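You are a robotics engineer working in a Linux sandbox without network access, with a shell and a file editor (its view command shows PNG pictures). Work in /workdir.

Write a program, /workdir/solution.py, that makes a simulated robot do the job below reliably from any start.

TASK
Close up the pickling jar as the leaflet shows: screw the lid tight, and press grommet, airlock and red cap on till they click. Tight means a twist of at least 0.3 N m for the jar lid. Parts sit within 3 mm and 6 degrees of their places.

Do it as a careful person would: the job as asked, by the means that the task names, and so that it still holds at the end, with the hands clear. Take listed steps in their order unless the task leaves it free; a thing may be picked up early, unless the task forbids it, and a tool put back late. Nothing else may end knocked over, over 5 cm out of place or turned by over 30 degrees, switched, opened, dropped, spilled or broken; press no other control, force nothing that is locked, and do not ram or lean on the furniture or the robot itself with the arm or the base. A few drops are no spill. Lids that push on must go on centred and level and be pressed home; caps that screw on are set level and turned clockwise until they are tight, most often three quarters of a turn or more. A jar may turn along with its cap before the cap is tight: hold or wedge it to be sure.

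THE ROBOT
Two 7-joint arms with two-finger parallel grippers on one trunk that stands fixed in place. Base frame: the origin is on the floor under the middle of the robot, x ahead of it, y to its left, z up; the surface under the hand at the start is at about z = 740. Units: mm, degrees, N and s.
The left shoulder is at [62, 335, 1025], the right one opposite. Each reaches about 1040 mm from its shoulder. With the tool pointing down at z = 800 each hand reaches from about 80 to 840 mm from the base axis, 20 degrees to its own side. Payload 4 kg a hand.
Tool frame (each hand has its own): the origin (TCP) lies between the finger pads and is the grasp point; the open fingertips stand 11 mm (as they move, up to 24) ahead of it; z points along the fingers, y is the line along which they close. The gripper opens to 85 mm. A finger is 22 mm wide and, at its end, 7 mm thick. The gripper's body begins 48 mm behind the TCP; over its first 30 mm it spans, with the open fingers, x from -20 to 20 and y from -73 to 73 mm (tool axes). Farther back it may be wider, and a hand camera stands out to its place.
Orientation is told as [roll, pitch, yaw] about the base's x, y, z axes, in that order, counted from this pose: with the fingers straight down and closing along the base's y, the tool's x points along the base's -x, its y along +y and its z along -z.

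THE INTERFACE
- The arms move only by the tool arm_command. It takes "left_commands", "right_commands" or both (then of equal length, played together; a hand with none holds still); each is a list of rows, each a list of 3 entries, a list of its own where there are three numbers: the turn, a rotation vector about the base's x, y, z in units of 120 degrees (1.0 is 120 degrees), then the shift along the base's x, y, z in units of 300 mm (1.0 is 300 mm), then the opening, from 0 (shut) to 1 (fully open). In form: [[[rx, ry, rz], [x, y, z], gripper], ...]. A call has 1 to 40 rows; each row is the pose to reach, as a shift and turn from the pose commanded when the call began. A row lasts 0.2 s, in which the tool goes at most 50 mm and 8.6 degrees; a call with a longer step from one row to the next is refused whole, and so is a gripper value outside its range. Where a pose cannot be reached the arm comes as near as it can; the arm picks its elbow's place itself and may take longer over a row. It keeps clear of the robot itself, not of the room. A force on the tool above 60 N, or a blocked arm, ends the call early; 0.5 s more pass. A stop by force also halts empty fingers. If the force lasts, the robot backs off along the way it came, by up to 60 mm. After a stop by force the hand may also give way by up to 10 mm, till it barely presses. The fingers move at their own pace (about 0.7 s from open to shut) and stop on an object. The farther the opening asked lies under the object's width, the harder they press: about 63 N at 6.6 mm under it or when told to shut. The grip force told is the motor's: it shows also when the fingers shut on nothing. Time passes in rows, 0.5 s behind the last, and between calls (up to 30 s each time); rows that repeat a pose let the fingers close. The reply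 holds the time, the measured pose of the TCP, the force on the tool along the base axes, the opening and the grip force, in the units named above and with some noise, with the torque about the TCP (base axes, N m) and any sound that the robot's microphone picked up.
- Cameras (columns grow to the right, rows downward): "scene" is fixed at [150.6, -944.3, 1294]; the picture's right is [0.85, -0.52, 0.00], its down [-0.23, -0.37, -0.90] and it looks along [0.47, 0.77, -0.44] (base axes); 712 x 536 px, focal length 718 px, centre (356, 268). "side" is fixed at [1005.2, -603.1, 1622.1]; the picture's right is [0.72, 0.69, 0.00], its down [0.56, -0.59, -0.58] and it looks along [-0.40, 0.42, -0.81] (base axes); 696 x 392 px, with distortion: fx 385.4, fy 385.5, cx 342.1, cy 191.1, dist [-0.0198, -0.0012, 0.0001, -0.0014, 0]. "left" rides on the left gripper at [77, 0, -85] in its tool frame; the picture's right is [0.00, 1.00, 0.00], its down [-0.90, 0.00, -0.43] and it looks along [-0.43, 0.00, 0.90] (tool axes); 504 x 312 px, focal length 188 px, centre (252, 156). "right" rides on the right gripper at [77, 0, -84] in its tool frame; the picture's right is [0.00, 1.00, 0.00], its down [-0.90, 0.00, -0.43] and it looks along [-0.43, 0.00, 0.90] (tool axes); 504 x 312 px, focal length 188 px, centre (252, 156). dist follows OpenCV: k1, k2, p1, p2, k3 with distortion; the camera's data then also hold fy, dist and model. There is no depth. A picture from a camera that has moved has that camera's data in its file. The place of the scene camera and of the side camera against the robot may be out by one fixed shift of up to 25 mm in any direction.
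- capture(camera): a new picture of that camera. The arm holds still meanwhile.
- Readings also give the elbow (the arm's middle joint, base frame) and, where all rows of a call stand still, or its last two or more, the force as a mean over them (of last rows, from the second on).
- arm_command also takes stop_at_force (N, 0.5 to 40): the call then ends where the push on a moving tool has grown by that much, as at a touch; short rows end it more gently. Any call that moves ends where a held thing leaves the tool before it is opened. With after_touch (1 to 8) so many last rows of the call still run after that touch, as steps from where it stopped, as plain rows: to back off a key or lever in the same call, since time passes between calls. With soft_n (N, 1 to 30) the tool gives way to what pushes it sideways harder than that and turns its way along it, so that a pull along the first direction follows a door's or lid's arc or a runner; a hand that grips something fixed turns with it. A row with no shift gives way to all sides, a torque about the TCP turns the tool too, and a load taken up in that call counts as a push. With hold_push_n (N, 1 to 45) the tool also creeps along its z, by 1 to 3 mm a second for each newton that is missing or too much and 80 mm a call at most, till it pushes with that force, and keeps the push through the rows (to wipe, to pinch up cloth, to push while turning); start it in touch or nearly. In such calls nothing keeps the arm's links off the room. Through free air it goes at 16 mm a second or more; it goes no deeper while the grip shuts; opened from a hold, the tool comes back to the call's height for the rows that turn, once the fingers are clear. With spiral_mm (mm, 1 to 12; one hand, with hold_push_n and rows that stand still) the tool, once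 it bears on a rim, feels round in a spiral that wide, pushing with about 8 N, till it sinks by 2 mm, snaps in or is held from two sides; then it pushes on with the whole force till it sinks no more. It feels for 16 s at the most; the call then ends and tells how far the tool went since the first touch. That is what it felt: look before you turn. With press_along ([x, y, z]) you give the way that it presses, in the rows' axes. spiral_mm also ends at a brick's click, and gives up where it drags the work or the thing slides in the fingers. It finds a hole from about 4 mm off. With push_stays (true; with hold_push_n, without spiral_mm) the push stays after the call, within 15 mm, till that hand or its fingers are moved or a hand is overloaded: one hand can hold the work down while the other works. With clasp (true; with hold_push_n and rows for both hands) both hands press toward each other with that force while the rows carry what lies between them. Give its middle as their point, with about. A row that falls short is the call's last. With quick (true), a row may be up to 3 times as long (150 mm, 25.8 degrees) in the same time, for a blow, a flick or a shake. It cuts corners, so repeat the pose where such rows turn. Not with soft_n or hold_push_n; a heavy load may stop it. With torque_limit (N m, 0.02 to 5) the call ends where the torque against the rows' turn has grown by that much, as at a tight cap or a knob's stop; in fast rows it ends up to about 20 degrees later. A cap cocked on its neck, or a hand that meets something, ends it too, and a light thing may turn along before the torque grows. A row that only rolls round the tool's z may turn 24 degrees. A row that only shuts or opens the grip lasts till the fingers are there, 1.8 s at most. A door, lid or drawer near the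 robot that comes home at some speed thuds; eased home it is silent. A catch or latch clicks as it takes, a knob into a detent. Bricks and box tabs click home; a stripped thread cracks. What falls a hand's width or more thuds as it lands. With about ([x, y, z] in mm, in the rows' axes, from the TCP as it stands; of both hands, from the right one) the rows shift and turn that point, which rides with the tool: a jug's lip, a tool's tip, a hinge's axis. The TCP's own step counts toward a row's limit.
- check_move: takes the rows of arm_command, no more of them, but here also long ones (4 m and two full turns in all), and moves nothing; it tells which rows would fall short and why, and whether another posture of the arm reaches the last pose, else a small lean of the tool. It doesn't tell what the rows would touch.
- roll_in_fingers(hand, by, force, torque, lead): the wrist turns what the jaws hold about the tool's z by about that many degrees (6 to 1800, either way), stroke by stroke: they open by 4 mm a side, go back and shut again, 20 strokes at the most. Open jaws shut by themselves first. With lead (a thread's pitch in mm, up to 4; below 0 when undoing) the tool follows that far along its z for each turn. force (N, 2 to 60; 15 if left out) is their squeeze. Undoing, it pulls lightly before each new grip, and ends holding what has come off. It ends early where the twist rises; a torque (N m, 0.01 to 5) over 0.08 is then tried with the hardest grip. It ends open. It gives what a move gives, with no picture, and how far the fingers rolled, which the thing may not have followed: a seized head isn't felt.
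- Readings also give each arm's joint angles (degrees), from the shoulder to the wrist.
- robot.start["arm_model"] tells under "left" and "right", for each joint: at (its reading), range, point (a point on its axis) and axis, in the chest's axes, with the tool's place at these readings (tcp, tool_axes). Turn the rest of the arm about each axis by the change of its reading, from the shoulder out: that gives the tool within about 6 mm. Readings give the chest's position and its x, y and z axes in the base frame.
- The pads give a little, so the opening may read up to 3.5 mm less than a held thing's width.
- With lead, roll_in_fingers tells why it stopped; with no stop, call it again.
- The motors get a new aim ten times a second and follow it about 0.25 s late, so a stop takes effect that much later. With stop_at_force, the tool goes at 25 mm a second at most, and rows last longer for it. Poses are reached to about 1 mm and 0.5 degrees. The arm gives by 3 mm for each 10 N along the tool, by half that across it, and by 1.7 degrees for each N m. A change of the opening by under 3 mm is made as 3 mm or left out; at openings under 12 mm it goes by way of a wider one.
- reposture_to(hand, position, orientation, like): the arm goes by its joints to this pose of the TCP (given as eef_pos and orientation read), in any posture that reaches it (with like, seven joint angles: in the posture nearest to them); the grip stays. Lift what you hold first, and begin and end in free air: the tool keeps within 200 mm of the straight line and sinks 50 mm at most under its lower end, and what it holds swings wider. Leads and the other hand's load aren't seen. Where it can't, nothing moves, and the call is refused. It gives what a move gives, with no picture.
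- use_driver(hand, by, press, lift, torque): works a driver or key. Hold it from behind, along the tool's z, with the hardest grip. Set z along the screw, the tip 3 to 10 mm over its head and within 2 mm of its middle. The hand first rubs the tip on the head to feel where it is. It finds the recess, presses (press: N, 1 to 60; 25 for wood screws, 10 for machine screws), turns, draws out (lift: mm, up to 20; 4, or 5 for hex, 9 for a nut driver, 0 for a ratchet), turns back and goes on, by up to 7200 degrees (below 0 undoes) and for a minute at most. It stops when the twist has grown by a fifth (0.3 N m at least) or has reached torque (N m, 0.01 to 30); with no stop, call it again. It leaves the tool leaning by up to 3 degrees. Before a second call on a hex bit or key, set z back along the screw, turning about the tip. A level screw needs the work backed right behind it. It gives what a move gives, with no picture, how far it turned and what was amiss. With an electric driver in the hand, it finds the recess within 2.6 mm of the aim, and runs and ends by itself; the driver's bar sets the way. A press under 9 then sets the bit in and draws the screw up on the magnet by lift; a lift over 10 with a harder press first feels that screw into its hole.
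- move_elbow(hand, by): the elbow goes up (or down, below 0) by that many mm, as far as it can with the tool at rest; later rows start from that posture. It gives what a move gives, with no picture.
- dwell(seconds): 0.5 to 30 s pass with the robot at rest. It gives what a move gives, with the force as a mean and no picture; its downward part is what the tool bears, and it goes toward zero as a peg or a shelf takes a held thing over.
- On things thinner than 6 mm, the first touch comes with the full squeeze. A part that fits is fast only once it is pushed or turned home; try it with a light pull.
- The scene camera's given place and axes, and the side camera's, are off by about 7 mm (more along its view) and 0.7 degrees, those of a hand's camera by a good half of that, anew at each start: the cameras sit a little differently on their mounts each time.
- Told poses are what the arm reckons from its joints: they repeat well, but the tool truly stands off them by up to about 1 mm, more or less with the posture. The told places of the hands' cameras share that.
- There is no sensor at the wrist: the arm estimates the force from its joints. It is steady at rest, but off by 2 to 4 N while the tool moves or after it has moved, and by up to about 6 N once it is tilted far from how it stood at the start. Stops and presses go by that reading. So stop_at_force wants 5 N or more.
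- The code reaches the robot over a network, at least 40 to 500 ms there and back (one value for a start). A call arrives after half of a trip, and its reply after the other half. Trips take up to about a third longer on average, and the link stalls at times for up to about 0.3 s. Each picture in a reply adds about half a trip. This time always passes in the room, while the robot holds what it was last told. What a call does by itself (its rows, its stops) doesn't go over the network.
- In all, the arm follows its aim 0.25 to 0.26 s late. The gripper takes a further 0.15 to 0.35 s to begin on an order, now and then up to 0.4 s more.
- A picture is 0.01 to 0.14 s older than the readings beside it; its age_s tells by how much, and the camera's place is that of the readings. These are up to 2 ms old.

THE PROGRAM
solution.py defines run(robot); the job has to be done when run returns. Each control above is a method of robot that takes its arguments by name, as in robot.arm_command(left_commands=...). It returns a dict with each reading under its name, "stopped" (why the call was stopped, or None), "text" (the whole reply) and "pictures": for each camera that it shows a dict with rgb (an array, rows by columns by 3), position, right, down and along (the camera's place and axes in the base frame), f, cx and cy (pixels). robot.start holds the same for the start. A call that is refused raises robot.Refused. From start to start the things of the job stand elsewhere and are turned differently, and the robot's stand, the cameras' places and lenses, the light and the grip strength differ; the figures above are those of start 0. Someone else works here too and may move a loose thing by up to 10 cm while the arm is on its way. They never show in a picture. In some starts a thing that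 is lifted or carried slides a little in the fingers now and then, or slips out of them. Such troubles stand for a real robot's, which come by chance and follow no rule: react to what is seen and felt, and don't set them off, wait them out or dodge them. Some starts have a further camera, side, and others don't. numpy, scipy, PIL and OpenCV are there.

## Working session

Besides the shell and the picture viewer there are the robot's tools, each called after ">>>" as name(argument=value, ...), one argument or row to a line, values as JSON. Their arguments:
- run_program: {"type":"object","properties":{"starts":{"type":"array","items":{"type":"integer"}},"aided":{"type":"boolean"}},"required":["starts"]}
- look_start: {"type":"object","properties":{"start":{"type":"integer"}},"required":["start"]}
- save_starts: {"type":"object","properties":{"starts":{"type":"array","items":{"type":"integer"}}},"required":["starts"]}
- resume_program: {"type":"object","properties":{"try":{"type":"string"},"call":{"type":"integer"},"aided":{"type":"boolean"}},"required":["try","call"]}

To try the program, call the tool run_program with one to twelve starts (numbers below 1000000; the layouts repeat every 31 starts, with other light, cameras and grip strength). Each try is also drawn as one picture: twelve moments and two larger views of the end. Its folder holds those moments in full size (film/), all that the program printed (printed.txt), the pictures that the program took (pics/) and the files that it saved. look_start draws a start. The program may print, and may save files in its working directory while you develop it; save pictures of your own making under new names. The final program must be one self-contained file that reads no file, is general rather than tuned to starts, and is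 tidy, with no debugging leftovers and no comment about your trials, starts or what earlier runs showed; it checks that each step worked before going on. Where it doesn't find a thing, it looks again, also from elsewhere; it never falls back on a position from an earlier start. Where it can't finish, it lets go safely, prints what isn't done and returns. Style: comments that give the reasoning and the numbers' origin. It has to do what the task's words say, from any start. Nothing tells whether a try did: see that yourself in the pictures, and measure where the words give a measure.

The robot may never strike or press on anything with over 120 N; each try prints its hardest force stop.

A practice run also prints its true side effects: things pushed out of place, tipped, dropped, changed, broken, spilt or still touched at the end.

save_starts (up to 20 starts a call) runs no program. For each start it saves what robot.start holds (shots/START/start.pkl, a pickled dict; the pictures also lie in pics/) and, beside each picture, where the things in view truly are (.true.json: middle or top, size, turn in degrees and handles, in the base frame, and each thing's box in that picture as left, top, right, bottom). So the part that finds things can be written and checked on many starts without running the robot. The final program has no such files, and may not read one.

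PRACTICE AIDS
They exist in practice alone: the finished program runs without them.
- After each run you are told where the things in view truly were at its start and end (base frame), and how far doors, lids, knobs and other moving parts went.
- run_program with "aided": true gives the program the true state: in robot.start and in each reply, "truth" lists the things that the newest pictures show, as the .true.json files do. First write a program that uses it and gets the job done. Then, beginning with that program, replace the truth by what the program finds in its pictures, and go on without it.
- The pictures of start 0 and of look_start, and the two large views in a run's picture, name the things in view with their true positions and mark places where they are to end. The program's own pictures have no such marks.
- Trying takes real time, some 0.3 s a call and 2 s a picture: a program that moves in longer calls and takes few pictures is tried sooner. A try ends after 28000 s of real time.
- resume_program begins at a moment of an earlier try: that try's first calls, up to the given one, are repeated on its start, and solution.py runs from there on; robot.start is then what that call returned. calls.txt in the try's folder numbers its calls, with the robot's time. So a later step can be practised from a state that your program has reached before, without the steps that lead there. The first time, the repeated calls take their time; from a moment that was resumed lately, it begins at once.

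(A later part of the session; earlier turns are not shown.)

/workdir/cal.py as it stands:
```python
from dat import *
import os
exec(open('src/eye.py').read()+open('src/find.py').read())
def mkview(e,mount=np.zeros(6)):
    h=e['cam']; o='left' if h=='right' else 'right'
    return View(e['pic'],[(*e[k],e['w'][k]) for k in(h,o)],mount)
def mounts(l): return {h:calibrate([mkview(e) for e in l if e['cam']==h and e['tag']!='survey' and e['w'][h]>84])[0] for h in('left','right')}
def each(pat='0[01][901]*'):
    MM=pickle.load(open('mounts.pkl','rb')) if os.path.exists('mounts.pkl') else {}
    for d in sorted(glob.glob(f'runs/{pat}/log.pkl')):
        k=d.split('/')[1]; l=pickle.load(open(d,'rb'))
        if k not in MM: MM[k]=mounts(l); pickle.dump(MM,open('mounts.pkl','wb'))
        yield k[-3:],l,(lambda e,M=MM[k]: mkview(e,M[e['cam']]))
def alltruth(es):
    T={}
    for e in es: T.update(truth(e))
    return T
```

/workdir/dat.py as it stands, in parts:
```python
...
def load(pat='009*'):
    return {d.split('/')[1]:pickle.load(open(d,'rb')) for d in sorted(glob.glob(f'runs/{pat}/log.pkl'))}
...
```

```bash
cd /workdir; grep -v '  \. ' runs/012_start0/dbg.txt | cut -c1-170; grep -n 'reach\|check' runs/012_start0/dbg.txt | cut -c1-260
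```

```text
23s #6 mounts [1.0,-0.0,-3.0,-0.2,-0.3,-0.0] [-1.1,-1.8,-1.3,-0.0,-0.4,-0.1]
23s #6 -- survey
41s #16 found neck [699.3,-199.8,841.7] tilt 0.0 sup 0.00/0 ERR [-0.7,0.2,-1.3] ttilt 0
41s #16 found weight [556.7,132.5,756.6] tilt 13.8 sup 0.77/87 ERR [-1.3,0.5,-0.4] ttilt 16
41s #16 found gasket [602.4,24.2,752.6] tilt 1.5 sup 0.77/184 ERR [-1.6,0.2,-0.4] ttilt 0
41s #16 found lid [539.0,-129.4,756.4] tilt 0.4 sup 0.63/189 ERR [-2.0,0.6,-0.6] ttilt 0
41s #16 found grommet [684.7,-464.3,755.1] tilt 5.6 sup 0.73/37 ERR [-1.3,-1.3,-0.9] ttilt 0
41s #16 found airlock [749.3,-571.9,756.3] tilt 90.1 sup 0.72/104 ERR [-1.7,0.1,-0.7] ttilt 90
41s #16 found cup [789.0,-283.9,754.5] tilt 1.0 sup 0.71/59 ERR [-1.0,0.1,-1.5] ttilt 0
41s #16 found cap [591.9,-319.6,744.2] tilt 2.0 sup 0.68/76 ERR [-2.1,-0.6,-1.8] ttilt 0
41s #16 ===== weight
50s #20 located right 2 weight [557.3,131.5,755.8] tilt 14.0 sup 0.72/105 ERR [-0.7,-0.5,-1.2] ttilt 16 
50s #21 grasp right cost 2.6 slant 10 lean 10 twist 15 open 29.5 w 15.5
58s #26 take True w 15.9 f 62.7 [-2.1,0.0,25.6]
62s #28 refit 1 weight [660.5,-220.2,896.1] tilt 0.1 sup 0.58/52 ERR [0.5,-0.2,1.1] ttilt 2 tool [-0.9,0.0,23.9] 10.2
69s #32 line_up neck rim [699.9,-200.4,853.2] true [700.0, -200.0, 797.0] side [-0.5,0.0,-0.2] sup 0.34 0.27
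69s #32 refit 2 weight [698.3,-200.8,872.0] tilt 1.7 sup 0.34/100 ERR [-0.7,-0.8,-1.0] ttilt 2 tool [-1.7,0.0,25.7] 11.8
74s #35 set_in weight gap 1.5 F [-1.3,-1.2,4.5]
78s #39 line_up neck rim [699.6,-200.7,853.2] true [700.0, -200.0, 797.0] side [-0.6,0.1,-0.3] sup 0.32 0.28
78s #39 inspect False weight [700.1,-198.0,844.2] tilt 16.7 sup 0.17/124 ERR [-0.9,3.0,1.2] ttilt 0 off [0.5,2.7,3.0]
78s #39 ===== gasket
90s #44 located right 2 gasket [602.9,23.5,752.2] tilt 1.1 sup 0.63/210 ERR [-1.1,-0.5,-0.8] ttilt 0 
90s #45 grasp right cost 4.2 slant 10 lean 10 twist -4 open 72 w 58
98s #50 take True w 38.9 f 2.5 [-1.7,0.0,21.8]
101s #52 refit 1 gasket [660.3,-221.9,887.2] tilt 0.3 sup 0.47/154 ERR [-0.7,-0.9,-0.8] ttilt 1 tool [-0.9,0.0,21.7] 10.2
108s #56 line_up neck rim [699.6,-200.7,853.2] true [700.0, -200.0, 797.0] side [-0.5,0.1,-0.4] sup 0.36 0.26
108s #56 refit 2 gasket [699.5,-200.2,867.3] tilt 0.5 sup 0.56/208 ERR [-0.5,-0.2,-1.7] ttilt 1 tool [-1.5,0.0,22.6] 10.5
112s #59 set_in gasket gap 3.0 F [1.7,-0.1,4.7]
115s #63 line_up neck rim [699.6,-200.7,853.2] true [700.0, -200.0, 797.0] side [0.0,0.0,0.0] sup 0.00 0.12
115s #63 inspect True gasket [699.9,-200.3,853.1] tilt 0.3 sup 0.61/231 ERR [-1.1,-0.3,-0.9] ttilt 0 off [0.2,0.4,1.0]
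115s #63 ===== lid
126s #67 TROUBLE in locate a move of the right hand ended early (right hand out of reach, approached as far as the arm can)
126s #67 ===== lid
132s #71 located right 2 lid [539.9,-129.5,756.0] tilt 0.7 sup 0.70/190 ERR [-1.1,0.5,-1.0] ttilt 0 
132s #72 grasp right cost 2.2 slant 10 lean 10 twist 7 open 52 w 38
141s #77 take True w 37.1 f 62.7 [-3.0,-0.0,28.4]
144s #79 refit 1 lid [660.8,-221.3,905.2] tilt 1.3 sup 0.76/114 ERR [-0.2,-0.3,0.2] ttilt 0 tool [-1.8,0.0,27.9] 11.7
151s #83 line_up gasket rim [700.0,-200.4,853.2] true [701.0, -200.0, 854.0] side [-0.0,0.1,-0.2] sup 0.63 0.33
151s #83 refit 2 lid [700.1,-201.0,883.1] tilt 0.3 sup 0.61/206 ERR [0.1,-0.0,-0.9] ttilt 2 tool [-1.8,0.0,27.9] 11.6
155s #86 set_in lid gap 1.7 F [1.1,0.9,4.6]
158s #90 line_up gasket rim [700.0,-200.4,853.2] true [700.0, -199.0, 854.0] side [0.0,0.0,0.0] sup 0.00 0.00
158s #90 inspect True lid [700.1,-200.5,867.1] tilt 0.9 sup 0.61/208 ERR [0.1,-0.5,-0.9] ttilt 0 off [0.1,-0.1,0.9]
158s #90 -- screw
163s #92 TROUBLE in screw a move of the right hand ended early (right hand out of reach, approached as far as the arm can)
163s #92 ===== lid
163s #92 -- survey
182s #102 found neck [700.0,-200.4,841.7] tilt 0.0 sup 0.00/0 ERR [0.0,-0.4,-1.3] ttilt 0
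182s #102 found lid [820.3,202.3,756.8] tilt 164.7 sup 0.30/47 ERR [120.3,402.3,-111.2] ttilt 0
186s #104 TROUBLE in locate it is not where it was seen
186s #104 ===== grommet
196s #109 located right 2 grommet [686.1,-464.0,754.8] tilt 4.9 sup 0.68/55 ERR [0.1,-1.0,-1.2] ttilt 0 
196s #110 grasp right cost 3.8 slant 10 lean 10 twist -3 open 37 w 23
204s #115 take True w 20.0 f 2.0 [-2.0,-0.0,26.4]
208s #117 refit 1 grommet [660.5,-221.8,921.9] tilt 0.1 sup 0.77/23 ERR [0.5,-0.8,-1.1] ttilt 0 tool [-2.1,0.0,25.9] 9.9
215s #121 line_up lid rim [699.9,-200.4,853.2] true [700.0, -200.0, 868.0] side [-0.9,-0.2,-1.1] sup 0.60 0.52
215s #121 refit 2 grommet [699.9,-200.1,901.1] tilt 1.1 sup 0.71/35 ERR [-0.1,-1.1,-0.9] ttilt 0 tool [-2.1,0.0,25.9] 11.0
222s #129 line_up lid rim [699.8,-200.4,853.2] true [700.0, -200.0, 868.0] side [-0.9,-0.2,-1.1] sup 0.60 0.52
222s #129 refit 2 grommet [700.1,-200.0,901.5] tilt 0.4 sup 0.71/36 ERR [0.1,-1.0,-1.5] ttilt 1 tool [-2.5,0.0,26.2] 11.5
230s #137 line_up lid rim [699.8,-200.4,853.2] true [700.0, -200.0, 868.0] side [-0.9,-0.2,-1.1] sup 0.61 0.50
230s #137 refit 2 grommet [700.2,-200.1,902.0] tilt 0.4 sup 0.67/37 ERR [0.2,-1.1,-1.0] ttilt 1 tool [-2.5,0.0,26.3] 11.7
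238s #145 line_up lid rim [699.9,-200.5,853.2] true [700.0, -200.0, 868.0] side [-1.0,-0.2,-1.1] sup 0.59 0.51
238s #145 refit 2 grommet [699.3,-200.7,901.8] tilt 1.4 sup 0.61/37 ERR [-0.7,-0.7,-1.2] ttilt 6 tool [-2.3,0.0,25.9] 10.0
246s #153 line_up lid rim [699.8,-200.4,853.2] true [700.0, -200.0, 868.0] side [-0.8,-0.2,-1.1] sup 0.60 0.52
246s #153 refit 2 grommet [700.1,-199.8,901.5] tilt 1.8 sup 0.65/37 ERR [0.1,-0.8,-1.5] ttilt 6 tool [-2.0,0.0,25.8] 8.0
253s #161 line_up lid rim [699.8,-200.5,853.2] true [700.0, -200.0, 868.0] side [-0.7,-0.2,-1.0] sup 0.59 0.50
253s #161 refit 2 grommet [699.3,-199.7,902.3] tilt 0.9 sup 0.65/37 ERR [-0.7,-0.7,-1.7] ttilt 4 tool [-2.1,0.0,25.8] 8.6
259s #166 TROUBLE in set_in it does not go in
259s #166 cpu 11
73:126s #67   . r 10 [453.2,-203.5,823.2] [0.2,35.9,-156.6] F [-0.1,-1.0,1.1] Tz 0.08 w 85.3 0.1 q [-18,39,-43,145,-31,-38,45] {'right hand out of reach, approached as f': 'row 6 (row 6: joint 4 at its end (1 is at the shoulder); short by 10.0 mm and 1.0 degre
74:126s #67 TROUBLE in locate a move of the right hand ended early (right hand out of reach, approached as far as the arm can)
101:163s #92   . r 22 [691.6,-205.2,944.6] [2.3,9.7,-136.8] F [-1.5,-0.8,-0.5] Tz -0.08 w 52.8 0.0 q [-14,78,-111,60,-87,-104,176] {'right hand out of reach, approached as f': 'row 5 (row 5: joint 7 at its end (1 is at the shoulder); short by 1.0 mm and 6.0 de
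102:163s #92 TROUBLE in screw a move of the right hand ended early (right hand out of reach, approached as far as the arm can)
```

```bash
cd /workdir && grep -v '  \. ' runs/012_start2/dbg.txt | cut -c1-150; grep -n 'reach\|check' runs/012_start2/dbg.txt | cut -c1-260
```

```text
24s #6 mounts [2.6,-2.8,-5.3,0.0,-0.1,-0.1] [3.8,-1.0,-8.3,-0.1,-0.7,0.2]
24s #6 -- survey
42s #16 found neck [699.1,-100.5,842.6] tilt 0.0 sup 0.00/0 ERR [-0.9,-0.5,-0.4] ttilt 0
42s #16 found weight [708.9,224.3,760.5] tilt 4.7 sup 0.80/65 ERR [-1.1,-0.7,1.5] ttilt 0
42s #16 found gasket [684.7,136.0,753.4] tilt 1.1 sup 0.72/185 ERR [-1.3,-1.0,0.4] ttilt 0
42s #16 found lid [534.7,88.3,765.9] tilt 0.8 sup 0.60/134 ERR [-1.3,-0.7,0.9] ttilt 0
42s #16 found grommet [549.2,-227.6,748.5] tilt 10.5 sup 0.63/60 ERR [-1.8,-0.6,0.5] ttilt 0
42s #16 found airlock [697.9,-316.6,764.5] tilt 90.6 sup 0.61/155 ERR [-1.1,0.4,-0.5] ttilt 90
42s #16 found cup [791.4,-378.8,756.5] tilt 1.2 sup 0.67/52 ERR [-1.6,0.2,0.5] ttilt 0
42s #16 found cap [575.0,-138.4,746.3] tilt 2.3 sup 0.64/96 ERR [-2.0,-0.4,0.3] ttilt 0
42s #16 ===== weight
50s #20 located left 2 weight [709.1,225.0,758.1] tilt 2.0 sup 0.69/102 ERR [-0.9,-0.0,-0.9] ttilt 0 
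50s #21 grasp left cost 3.4 slant 20 lean 20 twist -5 open 29.5 w 15.5
59s #26 take True w 15.5 f 43.3 [-4.5,-0.0,26.7]
62s #28 refit 1 weight [662.7,-74.8,896.8] tilt 0.3 sup 0.70/48 ERR [-0.3,0.2,0.8] ttilt 0 tool [-3.4,-0.0,24.9] 19.7
69s #32 line_up neck rim [699.6,-99.9,854.1] true [700.0, -100.0, 797.0] side [0.0,0.0,0.0] sup 0.56 0.09
69s #32 refit 2 weight [698.7,-100.4,871.8] tilt 1.7 sup 0.33/92 ERR [-0.3,0.6,-2.2] ttilt 1 tool [-5.0,-0.0,27.8] 21.5
70s #35 line_up neck rim [699.7,-100.0,854.1] true [700.0, -100.0, 797.0] side [0.0,0.0,0.0] sup 0.55 0.10
70s #35 refit 2 weight [699.5,-99.8,876.5] tilt 1.1 sup 0.33/94 ERR [-0.5,0.2,-0.5] ttilt 1 tool [-4.5,0.0,26.6] 20.4
76s #38 set_in weight gap 0.4 F [0.6,-0.8,4.3]
79s #42 line_up neck rim [699.3,-99.4,854.1] true [699.0, -100.0, 797.0] side [0.0,0.0,0.0] sup 0.44 0.13
79s #42 inspect False weight [699.3,-100.6,843.9] tilt 7.6 sup 0.20/113 ERR [-0.7,-0.6,0.9] ttilt 0 off [0.0,-1.3,1.8]
79s #42 ===== gasket
91s #47 located left 2 gasket [685.6,136.8,751.8] tilt 0.8 sup 0.65/210 ERR [-0.4,-0.2,-1.2] ttilt 0 
91s #48 grasp left cost 5.2 slant 20 lean 20 twist 3 open 72 w 58
99s #53 take True w 38.9 f 2.8 [-4.9,0.0,23.5]
102s #55 refit 1 gasket [662.0,-74.3,888.0] tilt 0.5 sup 0.52/147 ERR [0.0,0.7,0.0] ttilt 0 tool [-3.5,-0.0,23.4] 20.3
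109s #59 line_up neck rim [698.9,-99.4,854.1] true [699.0, -100.0, 797.0] side [0.0,0.0,0.0] sup 0.55 0.10
109s #59 refit 2 gasket [698.9,-99.5,868.3] tilt 0.7 sup 0.57/208 ERR [-0.1,0.5,-1.7] ttilt 1 tool [-3.7,0.0,23.8] 19.9
113s #62 set_in gasket gap 1.8 F [0.3,-0.5,5.4]
115s #66 line_up neck rim [698.9,-99.4,854.1] true [699.0, -100.0, 797.0] side [0.0,0.0,0.0] sup 0.00 0.06
115s #66 inspect True gasket [699.8,-99.2,852.6] tilt 1.1 sup 0.61/207 ERR [-0.2,-0.2,-1.4] ttilt 0 off [0.9,0.2,-0.5]
115s #66 ===== lid
128s #71 located right 2 lid [535.9,88.3,764.5] tilt 0.4 sup 0.66/185 ERR [-0.1,-0.7,-0.5] ttilt 0 
128s #72 grasp right cost 2.2 slant 10 lean 10 twist 3 open 52 w 38
138s #77 take True w 37.7 f 42.7 [-3.5,-0.0,28.9]
141s #79 refit 1 lid [660.1,-120.0,905.3] tilt 1.3 sup 0.73/108 ERR [0.1,-0.0,0.3] ttilt 0 tool [-2.5,-0.0,28.8] 11.5
148s #83 line_up gasket rim [700.0,-99.7,854.1] true [700.0, -99.0, 854.0] side [-0.0,-0.1,0.2] sup 0.63 0.38
148s #83 refit 2 lid [699.3,-99.7,884.9] tilt 0.1 sup 0.56/197 ERR [0.3,-0.7,-0.1] ttilt 1 tool [-2.5,-0.0,29.0] 11.7
153s #86 set_in lid gap 0.6 F [-1.6,1.4,1.7]
155s #90 line_up gasket rim [700.0,-99.7,854.1] true [700.0, -99.0, 854.0] side [0.0,0.0,0.0] sup 0.00 0.00
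155s #90 inspect True lid [699.5,-99.5,867.7] tilt 1.7 sup 0.52/203 ERR [-0.5,-0.5,-0.3] ttilt 0 off [-0.6,0.1,0.6]
155s #90 -- screw
163s #94 line_up lid rim [700.4,-100.0,854.1] true [700.0, -99.0, 868.0] side [0.3,0.1,0.2] sup 0.68 0.31
228s #125 tight True
232s #129 line_up lid rim [700.1,-100.0,854.1] true [700.0, -100.0, 860.0] side [0.0,0.2,0.1] sup 0.65 0.35
232s #129 inspect True lid [700.0,-100.1,859.4] tilt 1.6 sup 0.57/217 ERR [0.0,-0.1,-0.6] ttilt 0 off [-0.0,-0.1,0.3]
232s #129 ===== grommet
244s #133 TROUBLE in locate a move of the right hand ended early (right hand out of reach, approached as far as the arm can)
244s #133 ===== grommet
250s #137 located right 2 grommet [551.3,-227.0,746.2] tilt 5.4 sup 0.70/52 ERR [0.3,0.0,-1.8] ttilt 0 
250s #138 grasp right cost 3.8 slant 10 lean 10 twist 3 open 37 w 23
259s #143 take True w 18.1 f 4.7 [-3.2,-0.0,26.1]
262s #145 refit 1 grommet [659.6,-121.2,915.1] tilt 0.1 sup 0.74/20 ERR [-0.4,-0.2,-0.9] ttilt 0 tool [-3.6,-0.0,25.7] 9.8
269s #149 line_up lid rim [699.9,-100.6,854.1] true [700.0, -100.0, 860.0] side [-0.1,-0.2,0.1] sup 0.66 0.33
269s #149 refit 2 grommet [700.5,-99.7,895.4] tilt 1.7 sup 0.70/32 ERR [0.5,0.3,-0.6] ttilt 0 tool [-2.8,0.0,24.4] 11.7
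275s #153 set_in grommet gap 2.6 F [-4.6,-1.3,5.0]
278s #157 line_up lid rim [699.6,-100.9,854.1] true [700.0, -100.0, 860.0] side [-0.4,-0.4,0.1] sup 0.58 0.24
278s #157 inspect True grommet [699.7,-101.0,875.8] tilt 1.9 sup 0.83/34 ERR [-0.3,-1.0,-2.2] ttilt 0 off [0.2,-0.1,0.2]
278s #157 -- press_on
294s #167 pressed 1 of 1
296s #171 line_up lid rim [699.5,-100.6,854.1] true [700.0, -100.0, 860.0] side [-0.5,-0.3,0.1] sup 0.69 0.31
296s #171 inspect True grommet [699.4,-100.5,874.8] tilt 0.8 sup 0.83/35 ERR [-0.6,-0.5,-2.2] ttilt 0 off [-0.2,0.1,-0.8]
296s #171 ===== airlock
308s #176 TROUBLE in locate it is not where it was seen
308s #176 ===== airlock
308s #176 -- survey
327s #186 found neck [699.5,-100.6,842.6] tilt 0.0 sup 0.00/0 ERR [-0.5,-0.6,-0.4] ttilt 0
327s #186 found airlock [697.9,-316.6,764.7] tilt 91.2 sup 0.59/155 ERR [-1.1,0.4,-0.3] ttilt 90
334s #190 located right 2 airlock [699.0,-316.5,764.1] tilt 89.9 sup 0.62/154 ERR [0.0,0.5,-0.9] ttilt 90 
334s #191 grasp right cost 4.1 slant 70 lean 20 twist 76 open 47.5 w 33.5
344s #196 take True w 32.6 f 43.2 [-9.1,-0.0,19.3]
349s #198 refit 1 airlock [657.6,-123.0,955.6] tilt 0.3 sup 0.26/60 ERR [-2.4,-1.0,2.6] ttilt 0 tool [-7.9,-0.0,15.8] 70.3
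356s #202 line_up grommet rim [699.5,-100.6,854.1] true [700.0, -100.0, 877.0] side [-0.1,-0.4,0.6] sup 0.00 0.69
356s #202 refit 2 airlock [701.5,-99.2,930.5] tilt 0.1 sup 0.35/141 ERR [-0.5,-0.2,-0.5] ttilt 0 tool [-9.5,-0.0,19.0] 70.5
357s #205 line_up grommet rim [699.5,-100.6,854.1] true [700.0, -100.0, 877.0] side [-0.1,-0.4,0.8] sup 0.00 0.71
357s #205 refit 2 airlock [699.9,-101.0,934.0] tilt 0.1 sup 0.32/139 ERR [-0.1,-0.0,0.0] ttilt 0 tool [-10.0,0.0,19.4] 70.6
363s #208 set_in airlock gap 1.2 F [-4.7,1.1,3.7]
385s #227 pressed 2 of 2
388s #231 line_up lid rim [699.7,-100.3,854.1] true [700.0, -100.0, 860.0] side [-0.4,-0.3,0.1] sup 0.45 0.21
388s #231 inspect True airlock [699.4,-100.0,900.1] tilt 1.4 sup 0.26/137 ERR [-0.6,-0.0,-0.9] ttilt 0 off [-0.3,0.3,0.5]
388s #231 ===== cup
404s #238 located right 2 cup [792.6,-378.9,755.6] tilt 0.4 sup 0.72/64 ERR [-0.4,0.1,-0.4] ttilt 0 open 0.29
404s #239 grasp right cost 7.4 slant 50 lean 50 twist 3 open 35 w 21
413s #244 take True w 20.7 f 16.9 [-14.9,-0.0,28.6]
416s #246 refit 1 cup [659.7,-121.7,985.5] tilt 0.9 sup 0.63/24 ERR [-0.3,-0.7,-0.5] ttilt 0 tool [-14.8,-0.0,28.4] 48.6
423s #250 line_up lid rim [699.2,-100.8,854.1] true [700.0, -100.0, 860.0] side [-0.6,-0.6,0.2] sup 0.78 0.23
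423s #250 refit 2 cup [700.0,-99.8,965.7] tilt 2.3 sup 0.46/63 ERR [0.0,0.2,-0.3] ttilt 1 tool [-14.3,0.0,28.4] 51.2
431s #254 set_in cup gap 21.9 F [-3.4,1.4,1.5]
434s #258 line_up lid rim [699.8,-100.7,854.1] true [700.0, -100.0, 860.0] side [-0.3,-0.4,0.2] sup 0.74 0.22
434s #258 inspect False cup [699.9,-101.3,912.1] tilt 1.2 sup 0.15/72 ERR [-0.1,-0.3,-1.9] ttilt 0 off [0.1,-0.6,-0.5]
434s #258 ===== cap
446s #262 TROUBLE in locate a move of the right hand ended early (right hand out of reach, approached as far as the arm can)
446s #262 ===== cap
451s #266 located right 2 cap [576.3,-138.1,744.5] tilt 0.8 sup 0.70/88 ERR [-0.7,-0.1,-1.5] ttilt 0 
451s #267 grasp right cost 3.9 slant 10 lean 10 twist 24 open 55 w 41
461s #272 take True w 40.7 f 42.9 [-1.6,0.0,20.3]
464s #274 refit 1 cap [660.6,-121.6,975.6] tilt 1.1 sup 0.81/55 ERR [0.6,0.4,0.6] ttilt 0 tool [-0.3,0.0,19.3] 11.0
471s #278 line_up lid rim [699.8,-100.8,854.1] true [700.0, -100.0, 860.0] side [-0.4,-0.4,0.3] sup 0.70 0.25
471s #278 refit 2 cap [699.6,-101.4,952.4] tilt 1.5 sup 0.66/98 ERR [-0.4,-0.4,-0.6] ttilt 1 tool [-1.2,-0.0,20.2] 9.7
475s #281 set_in cap gap 1.7 F [-4.8,0.7,3.6]
501s #303 pressed 2 of 3
504s #307 line_up lid rim [699.5,-100.7,854.1] true [700.0, -100.0, 860.0] side [-0.5,-0.4,0.3] sup 0.65 0.24
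504s #307 inspect True cap [700.1,-100.4,936.8] tilt 0.3 sup 0.70/118 ERR [-0.9,-0.4,-1.2] ttilt 0 off [0.7,0.3,0.2]
504s #307 -- press_on
538s #332 pressed 2 of 3
541s #336 line_up lid rim [699.6,-100.6,854.1] true [700.0, -100.0, 860.0] side [-0.3,-0.3,0.2] sup 0.78 0.26
541s #336 inspect True cap [700.4,-100.1,936.7] tilt 1.4 sup 0.68/125 ERR [-0.6,-0.1,-1.3] ttilt 0 off [0.8,0.5,0.1]
541s #336 -- press_on
574s #361 pressed 2 of 3
577s #365 line_up lid rim [699.2,-100.7,854.1] true [700.0, -100.0, 860.0] side [-0.6,-0.5,0.1] sup 0.66 0.26
577s #365 inspect True cap [700.1,-100.1,936.8] tilt 0.8 sup 0.71/125 ERR [-0.9,-0.1,-1.2] ttilt 0 off [0.9,0.6,0.2]
586s #367 cpu 18
141:244s #133   . r 10 [447.3,-199.7,814.6] [0.0,34.0,-167.4] F [-2.0,2.1,-1.1] Tz -0.07 w 85.1 0.1 q [13,32,-13,145,-23,-33,14] {'right hand out of reach, approached as f': 'row 6 (row 6: joint 4 at its end (1 is at the shoulder); short by 32.0 mm and 3.0 deg
142:244s #133 TROUBLE in locate a move of the right hand ended early (right hand out of reach, approached as far as the arm can)
275:446s #262   . r 10 [466.4,-196.5,811.4] [0.0,38.0,-158.8] F [-2.6,2.5,-0.4] Tz -0.21 w 85.1 0.0 q [-6,39,-29,145,-18,-41,28] {'right hand out of reach, approached as f': 'row 7 (row 7: joint 4 at its end (1 is at the shoulder); short by 19.0 mm and 2.0 deg
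276:446s #262 TROUBLE in locate a move of the right hand ended early (right hand out of reach, approached as far as the arm can)
```

```bash
cd /workdir && grep -n 'heard' runs/012_start2/dbg.txt | cut -c1-220; awk '$1+0>=471 && $1+0<=540' runs/012_start2/dbg.txt | sed 's/ q \[[^]]*\]//' | cut -c1-150
```

```text
177:292s #166   . r 3 [699.4,-101.8,908.8] [0.0,0.4,-159.8] F [-2.9,-1.7,10.7] Tz 0.13 w 0.0 33.0 q [21,60,7,34,-6,86,3] {'heard': 'snap'}
238:384s #226   . r 3 [686.8,-107.2,915.3] [0.4,70.8,-151.7] F [-5.3,0.8,20.7] Tz -0.23 w 32.6 42.5 q [-16,56,-43,119,3,-51,36] {'heard': 'snap'}
306:487s #291   . r 3 [698.6,-101.5,956.9] [-0.2,9.6,-151.9] F [-5.6,-0.1,18.4] Tz -0.01 w 40.7 42.4 q [30,50,30,50,-26,76,21] {'heard': 'snap, pop'}
471s #276   . r 5 [697.3,-102.7,972.4] [-0.2,11.2,-152.0] F [-3.6,0.1,0.8] Tz -0.07 w 40.7 42.4 
471s #278 line_up lid rim [699.8,-100.8,854.1] true [700.0, -100.0, 860.0] side [-0.4,-0.4,0.3] sup 0.70 0.25
471s #278 refit 2 cap [699.6,-101.4,952.4] tilt 1.5 sup 0.66/98 ERR [-0.4,-0.4,-0.6] ttilt 1 tool [-1.2,-0.0,20.2] 9.7
472s #279   . r 2 [697.6,-101.5,970.0] [0.2,10.1,-151.9] F [-4.2,0.5,0.2] Tz 0.03 w 40.7 42.3 
473s #280   . r 2 [697.6,-101.5,968.3] [-0.1,9.4,-152.0] F [-4.2,1.2,-0.2] Tz 0.05 w 40.7 42.5 
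475s #281   . r 6 [698.5,-101.8,958.4] [-0.1,9.8,-151.9] F [-4.8,0.7,3.6] Tz -0.07 w 40.7 42.9 
475s #281 set_in cap gap 1.7 F [-4.8,0.7,3.6]
476s #282   . r 3 [698.5,-101.7,958.4] [-0.1,9.8,-151.9] F [-4.5,0.7,3.8] Tz -0.07 w 40.7 42.1 
477s #283   . r 3 [698.3,-101.8,958.4] [-0.1,10.0,-151.9] F [-4.1,1.2,4.3] Tz -0.09 w 40.7 43.0 
478s #284   . r 3 [698.5,-101.6,958.4] [-0.1,9.9,-151.9] F [-5.2,0.2,5.9] Tz -0.07 w 40.7 42.7 
480s #285   . r 3 [698.4,-101.7,958.3] [-0.1,10.1,-151.9] F [-4.8,0.5,7.8] Tz -0.08 w 40.7 42.2 
481s #286   . r 3 [698.4,-101.6,958.3] [-0.1,10.1,-151.9] F [-4.9,0.7,9.1] Tz -0.09 w 40.7 42.7 
482s #287   . r 3 [698.5,-101.4,958.3] [0.2,9.9,-151.7] F [-5.5,0.7,11.6] Tz -0.05 w 40.7 42.8 
483s #288   . r 3 [698.5,-101.5,958.2] [-0.1,10.0,-152.2] F [-6.1,0.5,12.9] Tz -0.06 w 40.7 43.1 
484s #289   . r 3 [698.6,-101.5,958.2] [-0.2,9.7,-152.2] F [-6.2,0.2,15.3] Tz -0.05 w 40.7 42.8 
486s #290   . r 3 [698.6,-101.5,958.2] [-0.1,9.8,-151.5] F [-5.9,0.0,16.5] Tz -0.03 w 40.7 42.9 
487s #291   . r 3 [698.6,-101.5,956.9] [-0.2,9.6,-151.9] F [-5.6,-0.1,18.4] Tz -0.01 w 40.7 42.4 {'heard': 'snap, pop'}
488s #292   . r 3 [698.7,-101.4,956.8] [-0.1,10.0,-151.8] F [-5.5,0.2,19.6] Tz -0.06 w 40.7 42.8 
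489s #293   . r 3 [698.5,-101.5,956.6] [0.0,10.2,-151.8] F [-4.9,1.3,20.3] Tz -0.04 w 40.7 42.5 
490s #294   . r 3 [698.8,-101.3,956.7] [0.0,10.0,-152.1] F [-5.7,1.3,22.3] Tz -0.06 w 40.7 42.6 
491s #295   . r 3 [698.7,-101.2,956.7] [0.0,10.0,-152.2] F [-5.4,0.6,23.3] Tz -0.04 w 40.7 42.4 
493s #296   . r 3 [698.8,-101.3,956.6] [0.1,9.9,-151.6] F [-5.4,0.1,25.7] Tz -0.02 w 40.7 42.8 
494s #297   . r 3 [699.0,-101.3,956.4] [-0.2,9.6,-152.0] F [-5.7,0.6,26.3] Tz 0.0 w 40.7 42.9 
495s #298   . r 3 [699.2,-101.0,953.4] [-0.3,10.0,-151.9] F [-5.5,0.8,25.9] Tz -0.01 w 40.7 43.1 
496s #299   . r 3 [699.2,-101.0,953.3] [-0.1,10.0,-151.8] F [-4.5,1.5,26.9] Tz -0.02 w 40.7 42.7 
497s #300   . r 3 [699.5,-101.0,951.0] [-0.1,10.0,-151.7] F [-4.2,1.3,26.3] Tz -0.08 w 40.7 41.7 
498s #301   . r 3 [699.7,-100.8,949.3] [0.1,9.5,-152.0] F [-4.4,2.2,25.8] Tz -0.04 w 40.7 42.1 
500s #302   . r 3 [699.8,-101.0,947.7] [-0.4,9.8,-152.0] F [-5.4,2.3,26.1] Tz -0.08 w 40.3 41.2 
501s #303   . r 3 [699.6,-101.1,947.6] [-0.1,10.6,-151.7] F [-5.6,2.7,18.2] Tz -0.07 w 40.3 41.3 
501s #303 pressed 2 of 3
503s #304   . r 1 [699.1,-100.7,947.6] [-0.1,10.7,-151.7] F [-3.3,3.5,0.1] Tz -0.02 w 53.3 0.2 
504s #305   . r 5 [692.4,-105.6,986.3] [0.2,9.7,-152.2] F [-2.6,1.3,-1.3] Tz 0.01 w 53.3 0.0 
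504s #307 line_up lid rim [699.5,-100.7,854.1] true [700.0, -100.0, 860.0] side [-0.5,-0.4,0.3] sup 0.65 0.24
504s #307 inspect True cap [700.1,-100.4,936.8] tilt 0.3 sup 0.70/118 ERR [-0.9,-0.4,-1.2] ttilt 0 off [0.7,0.3,0.2]
504s #307 -- press_on
507s #308   . l 6 [645.5,-8.5,867.8] [1.0,85.2,120.9] F [-2.6,-1.1,1.5] Tz 0.39 w 85.1 0.1 
510s #309   . r 7 [698.0,-101.2,990.0] [-0.1,3.4,-159.7] F [-2.3,0.5,-1.0] Tz -0.03 w 0.0 33.3 
512s #310   . r 9 [698.6,-101.0,967.3] [-0.1,2.5,-159.7] F [-3.6,0.0,3.9] Tz 0.15 w 0.0 32.8 
513s #311   . r 3 [698.6,-101.0,967.3] [-0.1,2.5,-159.7] F [-3.5,0.0,4.0] Tz 0.15 w 0.0 32.8 
514s #312   . r 3 [698.6,-101.0,967.2] [-0.1,2.6,-159.6] F [-3.7,-0.1,6.5] Tz 0.15 w 0.0 32.6 
516s #313   . r 3 [698.5,-101.0,967.1] [-0.1,2.6,-159.6] F [-3.7,-0.2,7.7] Tz 0.16 w 0.0 33.5 
517s #314   . r 3 [698.5,-101.0,967.1] [-0.1,2.7,-159.6] F [-4.0,-0.4,9.0] Tz 0.15 w 0.0 33.4 
518s #315   . r 3 [698.5,-101.0,967.0] [-0.1,2.7,-159.6] F [-4.3,-0.5,11.5] Tz 0.15 w 0.0 32.8 
519s #316   . r 3 [698.7,-101.1,966.9] [-0.3,2.4,-160.1] F [-4.2,-0.6,12.8] Tz 0.04 w 0.0 32.7 
520s #317   . r 3 [698.5,-101.0,967.0] [-0.1,2.8,-159.7] F [-4.3,-0.9,14.5] Tz 0.08 w 0.0 32.8 
522s #318   . r 3 [698.7,-100.9,966.9] [-0.1,2.3,-159.6] F [-3.6,-0.1,14.8] Tz 0.06 w 0.0 32.9 
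523s #319   . r 3 [698.5,-101.0,966.9] [0.1,2.6,-159.9] F [-3.7,-0.2,17.3] Tz 0.03 w 0.0 32.7 
524s #320   . r 3 [698.6,-101.0,966.9] [-0.1,2.7,-159.8] F [-3.5,-0.1,18.7] Tz 0.02 w 0.0 32.6 
525s #321   . r 3 [698.6,-101.0,966.8] [-0.1,2.7,-159.8] F [-4.0,-0.3,20.9] Tz 0.02 w 0.0 32.8 
526s #322   . r 3 [698.5,-101.0,966.8] [-0.1,2.8,-159.8] F [-4.0,-0.4,22.2] Tz 0.03 w 0.0 33.1 
527s #323   . r 3 [698.5,-100.8,966.7] [-0.1,2.5,-159.2] F [-4.3,-0.4,24.6] Tz -0.04 w 0.0 33.4 
529s #324   . r 3 [698.6,-100.7,966.7] [-0.1,2.3,-159.5] F [-4.4,-0.4,25.7] Tz -0.01 w 0.0 32.6 
530s #325   . r 3 [698.4,-100.7,966.7] [0.1,2.7,-159.9] F [-4.8,-0.8,27.3] Tz 0.04 w 0.0 32.7 
531s #326   . r 3 [698.6,-100.8,966.7] [-0.3,2.4,-159.8] F [-4.6,-1.1,29.0] Tz 0.03 w 0.0 32.6 
532s #327   . r 3 [698.5,-100.8,966.7] [-0.2,2.5,-159.8] F [-4.0,-1.6,30.0] Tz 0.04 w 0.0 33.3 
533s #328   . r 3 [698.5,-100.6,966.7] [0.2,2.6,-159.6] F [-5.4,-1.3,32.6] Tz 0.06 w 0.0 33.2 
534s #329   . r 3 [698.5,-100.8,966.7] [-0.4,2.9,-159.5] F [-5.4,-1.7,35.1] Tz 0.08 w 0.0 32.6 
536s #330   . r 3 [698.4,-100.7,966.6] [-0.1,2.7,-159.8] F [-2.2,-0.9,35.9] Tz 0.09 w 0.0 32.9 
537s #331   . r 3 [698.5,-100.8,966.6] [-0.2,2.7,-159.8] F [-3.3,-0.7,36.9] Tz 0.08 w 0.0 33.4 
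538s #332   . r 3 [698.3,-100.7,966.9] [0.0,3.4,-159.6] F [-5.6,-2.3,28.0] Tz 0.0 w 0.0 33.1 
538s #332 pressed 2 of 3
539s #333   . r 3 [697.3,-101.1,971.4] [-0.1,2.1,-160.1] F [-0.7,0.9,-1.2] Tz -0.07 w 0.0 34.3 
```

View /workdir/runs/012_start2/film.png

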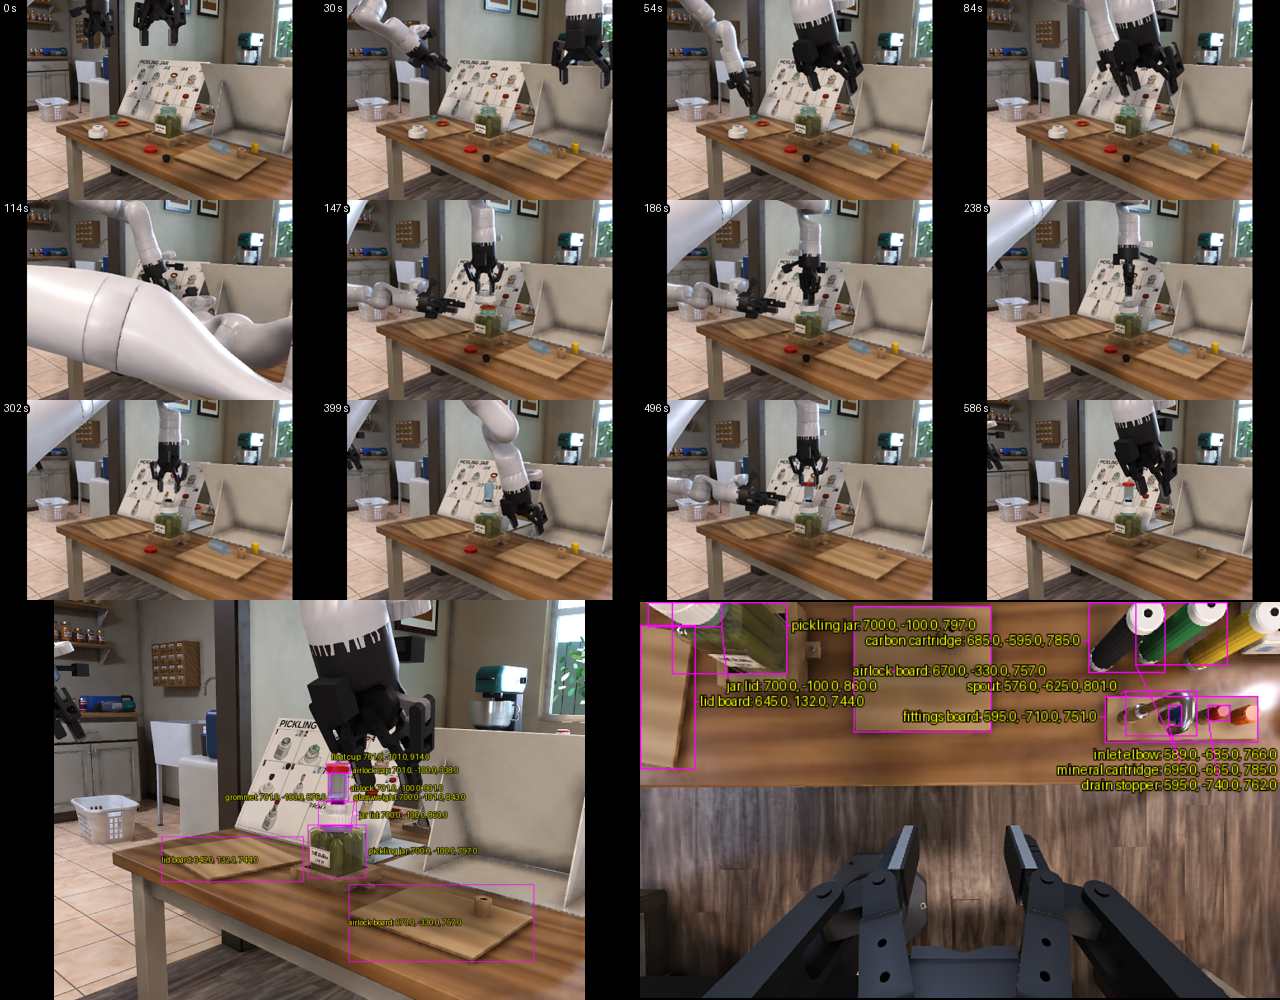

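```bash
cd /workdir && ls -la --time-style=full-iso runs/012_start0 runs/012_start2 solution.py | cut -c24-; ls -la --time-style=full-iso runs/012_start2/pics | sed -n '4,200p' | awk '{print $7,$9}' | grep png | awk 'NR%6==1' | tr '\n' ';'; head -5 runs/012_start2/calls.txt
```

```text
t 66361 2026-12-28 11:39:51.551059571 +0000 solution.py



nt     4096 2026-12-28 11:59:58.604738273 +0000 .
nt     4096 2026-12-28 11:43:51.900697499 +0000 ..
nt     3615 1970-01-01 00:00:00.000000000 +0000 calls.txt
nt    21121 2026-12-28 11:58:49.246796384 +0000 dbg.txt
nt     4096 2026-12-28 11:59:58.580738272 +0000 film
nt  1668412 1970-01-01 00:00:00.000000000 +0000 film.png
nt 24684853 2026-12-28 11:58:49.256735348 +0000 log.pkl
nt     4096 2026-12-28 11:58:16.961745112 +0000 pics
nt      310 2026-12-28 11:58:49.246285304 +0000 printed.txt
nt    66361 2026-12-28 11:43:51.905155456 +0000 solution.py



nt     4096 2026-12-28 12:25:42.264803382 +0000 .
nt     4096 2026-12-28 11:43:51.900697499 +0000 ..
nt     8301 1970-01-01 00:00:00.000000000 +0000 calls.txt
nt    43296 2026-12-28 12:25:02.759673348 +0000 dbg.txt
nt     4096 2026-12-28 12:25:42.240803381 +0000 film
nt  1593881 1970-01-01 00:00:00.000000000 +0000 film.png
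nt 40374789 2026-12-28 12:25:02.780801716 +0000 log.pkl
nt    12288 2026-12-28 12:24:36.392577668 +0000 pics
nt      404 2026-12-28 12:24:36.484800607 +0000 printed.txt
nt    66361 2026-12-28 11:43:50.732041247 +0000 solution.py
00:00:00.000000000 000_left.png;00:00:00.000000000 011_right.png;00:00:00.000000000 031_left.png;00:00:00.000000000 053_left.png;00:00:00.000000000 074_left.png;00:00:00.000000000 093_right.png;00:00:00.000000000 115_right.png;00:00:00.000000000 166_right.png;00:00:00.000000000 188_left.png;00:00:00.000000000 213_right.png;00:00:00.000000000 233_right.png;00:00:00.000000000 268_left.png;00:00:00.000000000 288_right.png;00:00:00.000000000 306_right.png;00:00:00.000000000 349_left.png;1 8.5 s reposture_to
2 16.6 s reposture_to
3 20.1 s arm_command
4 20.2 s capture
5 23.5 s arm_command
```

```bash
cd /workdir && cat vlog.py t1.py; python - <<'EOF'
import pickle
l=pickle.load(open('runs/012_start2/log.pkl','rb'))
print([(i,e['tag'],e['cam'][0]) for i,e in enumerate(l)][40:60])
EOF
```

```text
import sys,cv2,numpy as np,pickle,re
# vlog.py run cols scale crop(x0,y0,x1,y1 or -) regex
run,cols,sc,crop,pat=sys.argv[1],int(sys.argv[2]),float(sys.argv[3]),sys.argv[4],sys.argv[5]
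ims=[]
for r in run.split(','):
  for i,e in enumerate(pickle.load(open(f'runs/{r}/log.pkl','rb'))):
    name=f"{i} {e['cam']} {e['tag']}"
    if not re.search(pat,name): continue
    im=e['pic']['rgb'][...,::-1]
    if crop!='-': x0,y0,x1,y1=map(int,crop.split(',')); im=im[y0:y1,x0:x1]
    im=cv2.resize(im,None,fx=sc,fy=sc,interpolation=cv2.INTER_CUBIC if sc>=1 else cv2.INTER_AREA)
    cv2.putText(im,name,(3,14),0,0.5,(0,255,255),1); ims.append(im)
H=max(i.shape[0] for i in ims);W=max(i.shape[1] for i in ims)
ims=[cv2.copyMakeBorder(i,0,H-i.shape[0],0,W-i.shape[1],0) for i in ims]
while len(ims)%cols: ims.append(ims[0]*0)
cv2.imwrite('v/a.png',np.vstack([np.hstack(ims[i:i+cols]) for i in range(0,len(ims),cols)]))
from cal import *
NM={'weight':'glass weight','gasket':'jar gasket','lid':'jar lid','grommet':'grommet','airlock':'airlock','cup':'float cup','cap':'airlock cap','neck':'pickling jar'}
def draw(v,b,size=180,hiding=(),zoom=None):
    uv,z=v.project(b.centre); s=zoom or (max(max(2*r for _,_,r in b.solids),max(h for _,h,_ in b.solids)*2)*1.15+18)*v.f/z
    s=max(8,min(int(s),400)); k=size/s
    im=cv2.resize(cv2.getRectSubPix(v.rgb[...,::-1].copy(),(s,s),tuple(map(float,uv))),(size,size),interpolation=cv2.INTER_CUBIC).clip(0,255).astype('u1')
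    e=b.edges(v,2.5)
    if e:
        for p,n,o,m in zip(e[4],e[5],e[2],e[3]):
            q=(p-uv)*k+size/2-.5; cv2.circle(im,tuple((q*16).astype(int)),12,(0,255,0) if abs(o)<.8 and m>.3 else (255,0,255),-1,cv2.LINE_AA,4)
    return im
def axes_for(tilt):
    if tilt<40: return [UP]
    if tilt>140: return [-UP]
    return [(np.cos(a),np.sin(a),0) for a in np.radians(np.arange(0,360,30))]
if __name__=='__main__':
  import time
  D=load(); ims=[]
  for k,l in list(D.items())[:8]:
    for n,N in NM.items():
        es=[e for e in l if e['tag'].endswith(N)] if n!='neck' else [l[1],l[-1]]
        t=truth(es[-1])[N]; c=np.array(t['centre'])
        if n=='neck': c[2]=842.5
        vs=[mkview(e) for e in es]; t0=time.time()
        b=max((Body(n,c,a).fit(vs) for a in axes_for(t['tilt'])),key=lambda b:b.support)
        print(k[-3:],n,np.round(b.centre-c,1),round(angle(b.axis,UP),1),t['tilt'],round(b.support,2),round(time.time()-t0,2)) if k[-1] in '45' else 0
        ims+=[draw(v,b,120) for v in vs]
  grid(ims,16)
[(40, 'assemble grommet 262s', 'r'), (41, 'assemble grommet 269s', 'r'), (42, 'assemble grommet 269s', 'l'), (43, 'assemble grommet 278s', 'r'), (44, 'assemble grommet 278s', 'l'), (45, 'assemble grommet 296s', 'r'), (46, 'assemble grommet 296s', 'l'), (47, 'assemble airlock 306s', 'r'), (48, 'assemble airlock 308s', 'r'), (49, 'search  312s', 'r'), (50, 'search  314s', 'r'), (51, 'search  321s', 'l'), (52, 'search  324s', 'l'), (53, 'assemble airlock 331s', 'r'), (54, 'assemble airlock 334s', 'r'), (55, 'assemble airlock 339s', 'r'), (56, 'assemble airlock 349s', 'r'), (57, 'assemble airlock 356s', 'r'), (58, 'assemble airlock 356s', 'l'), (59, 'assemble airlock 357s', 'r')]
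```

```bash
cd /workdir && python vlog.py 012_start2 3 1 - '^(47|48|53|54|55|56) '
```

```text
(no output)
```

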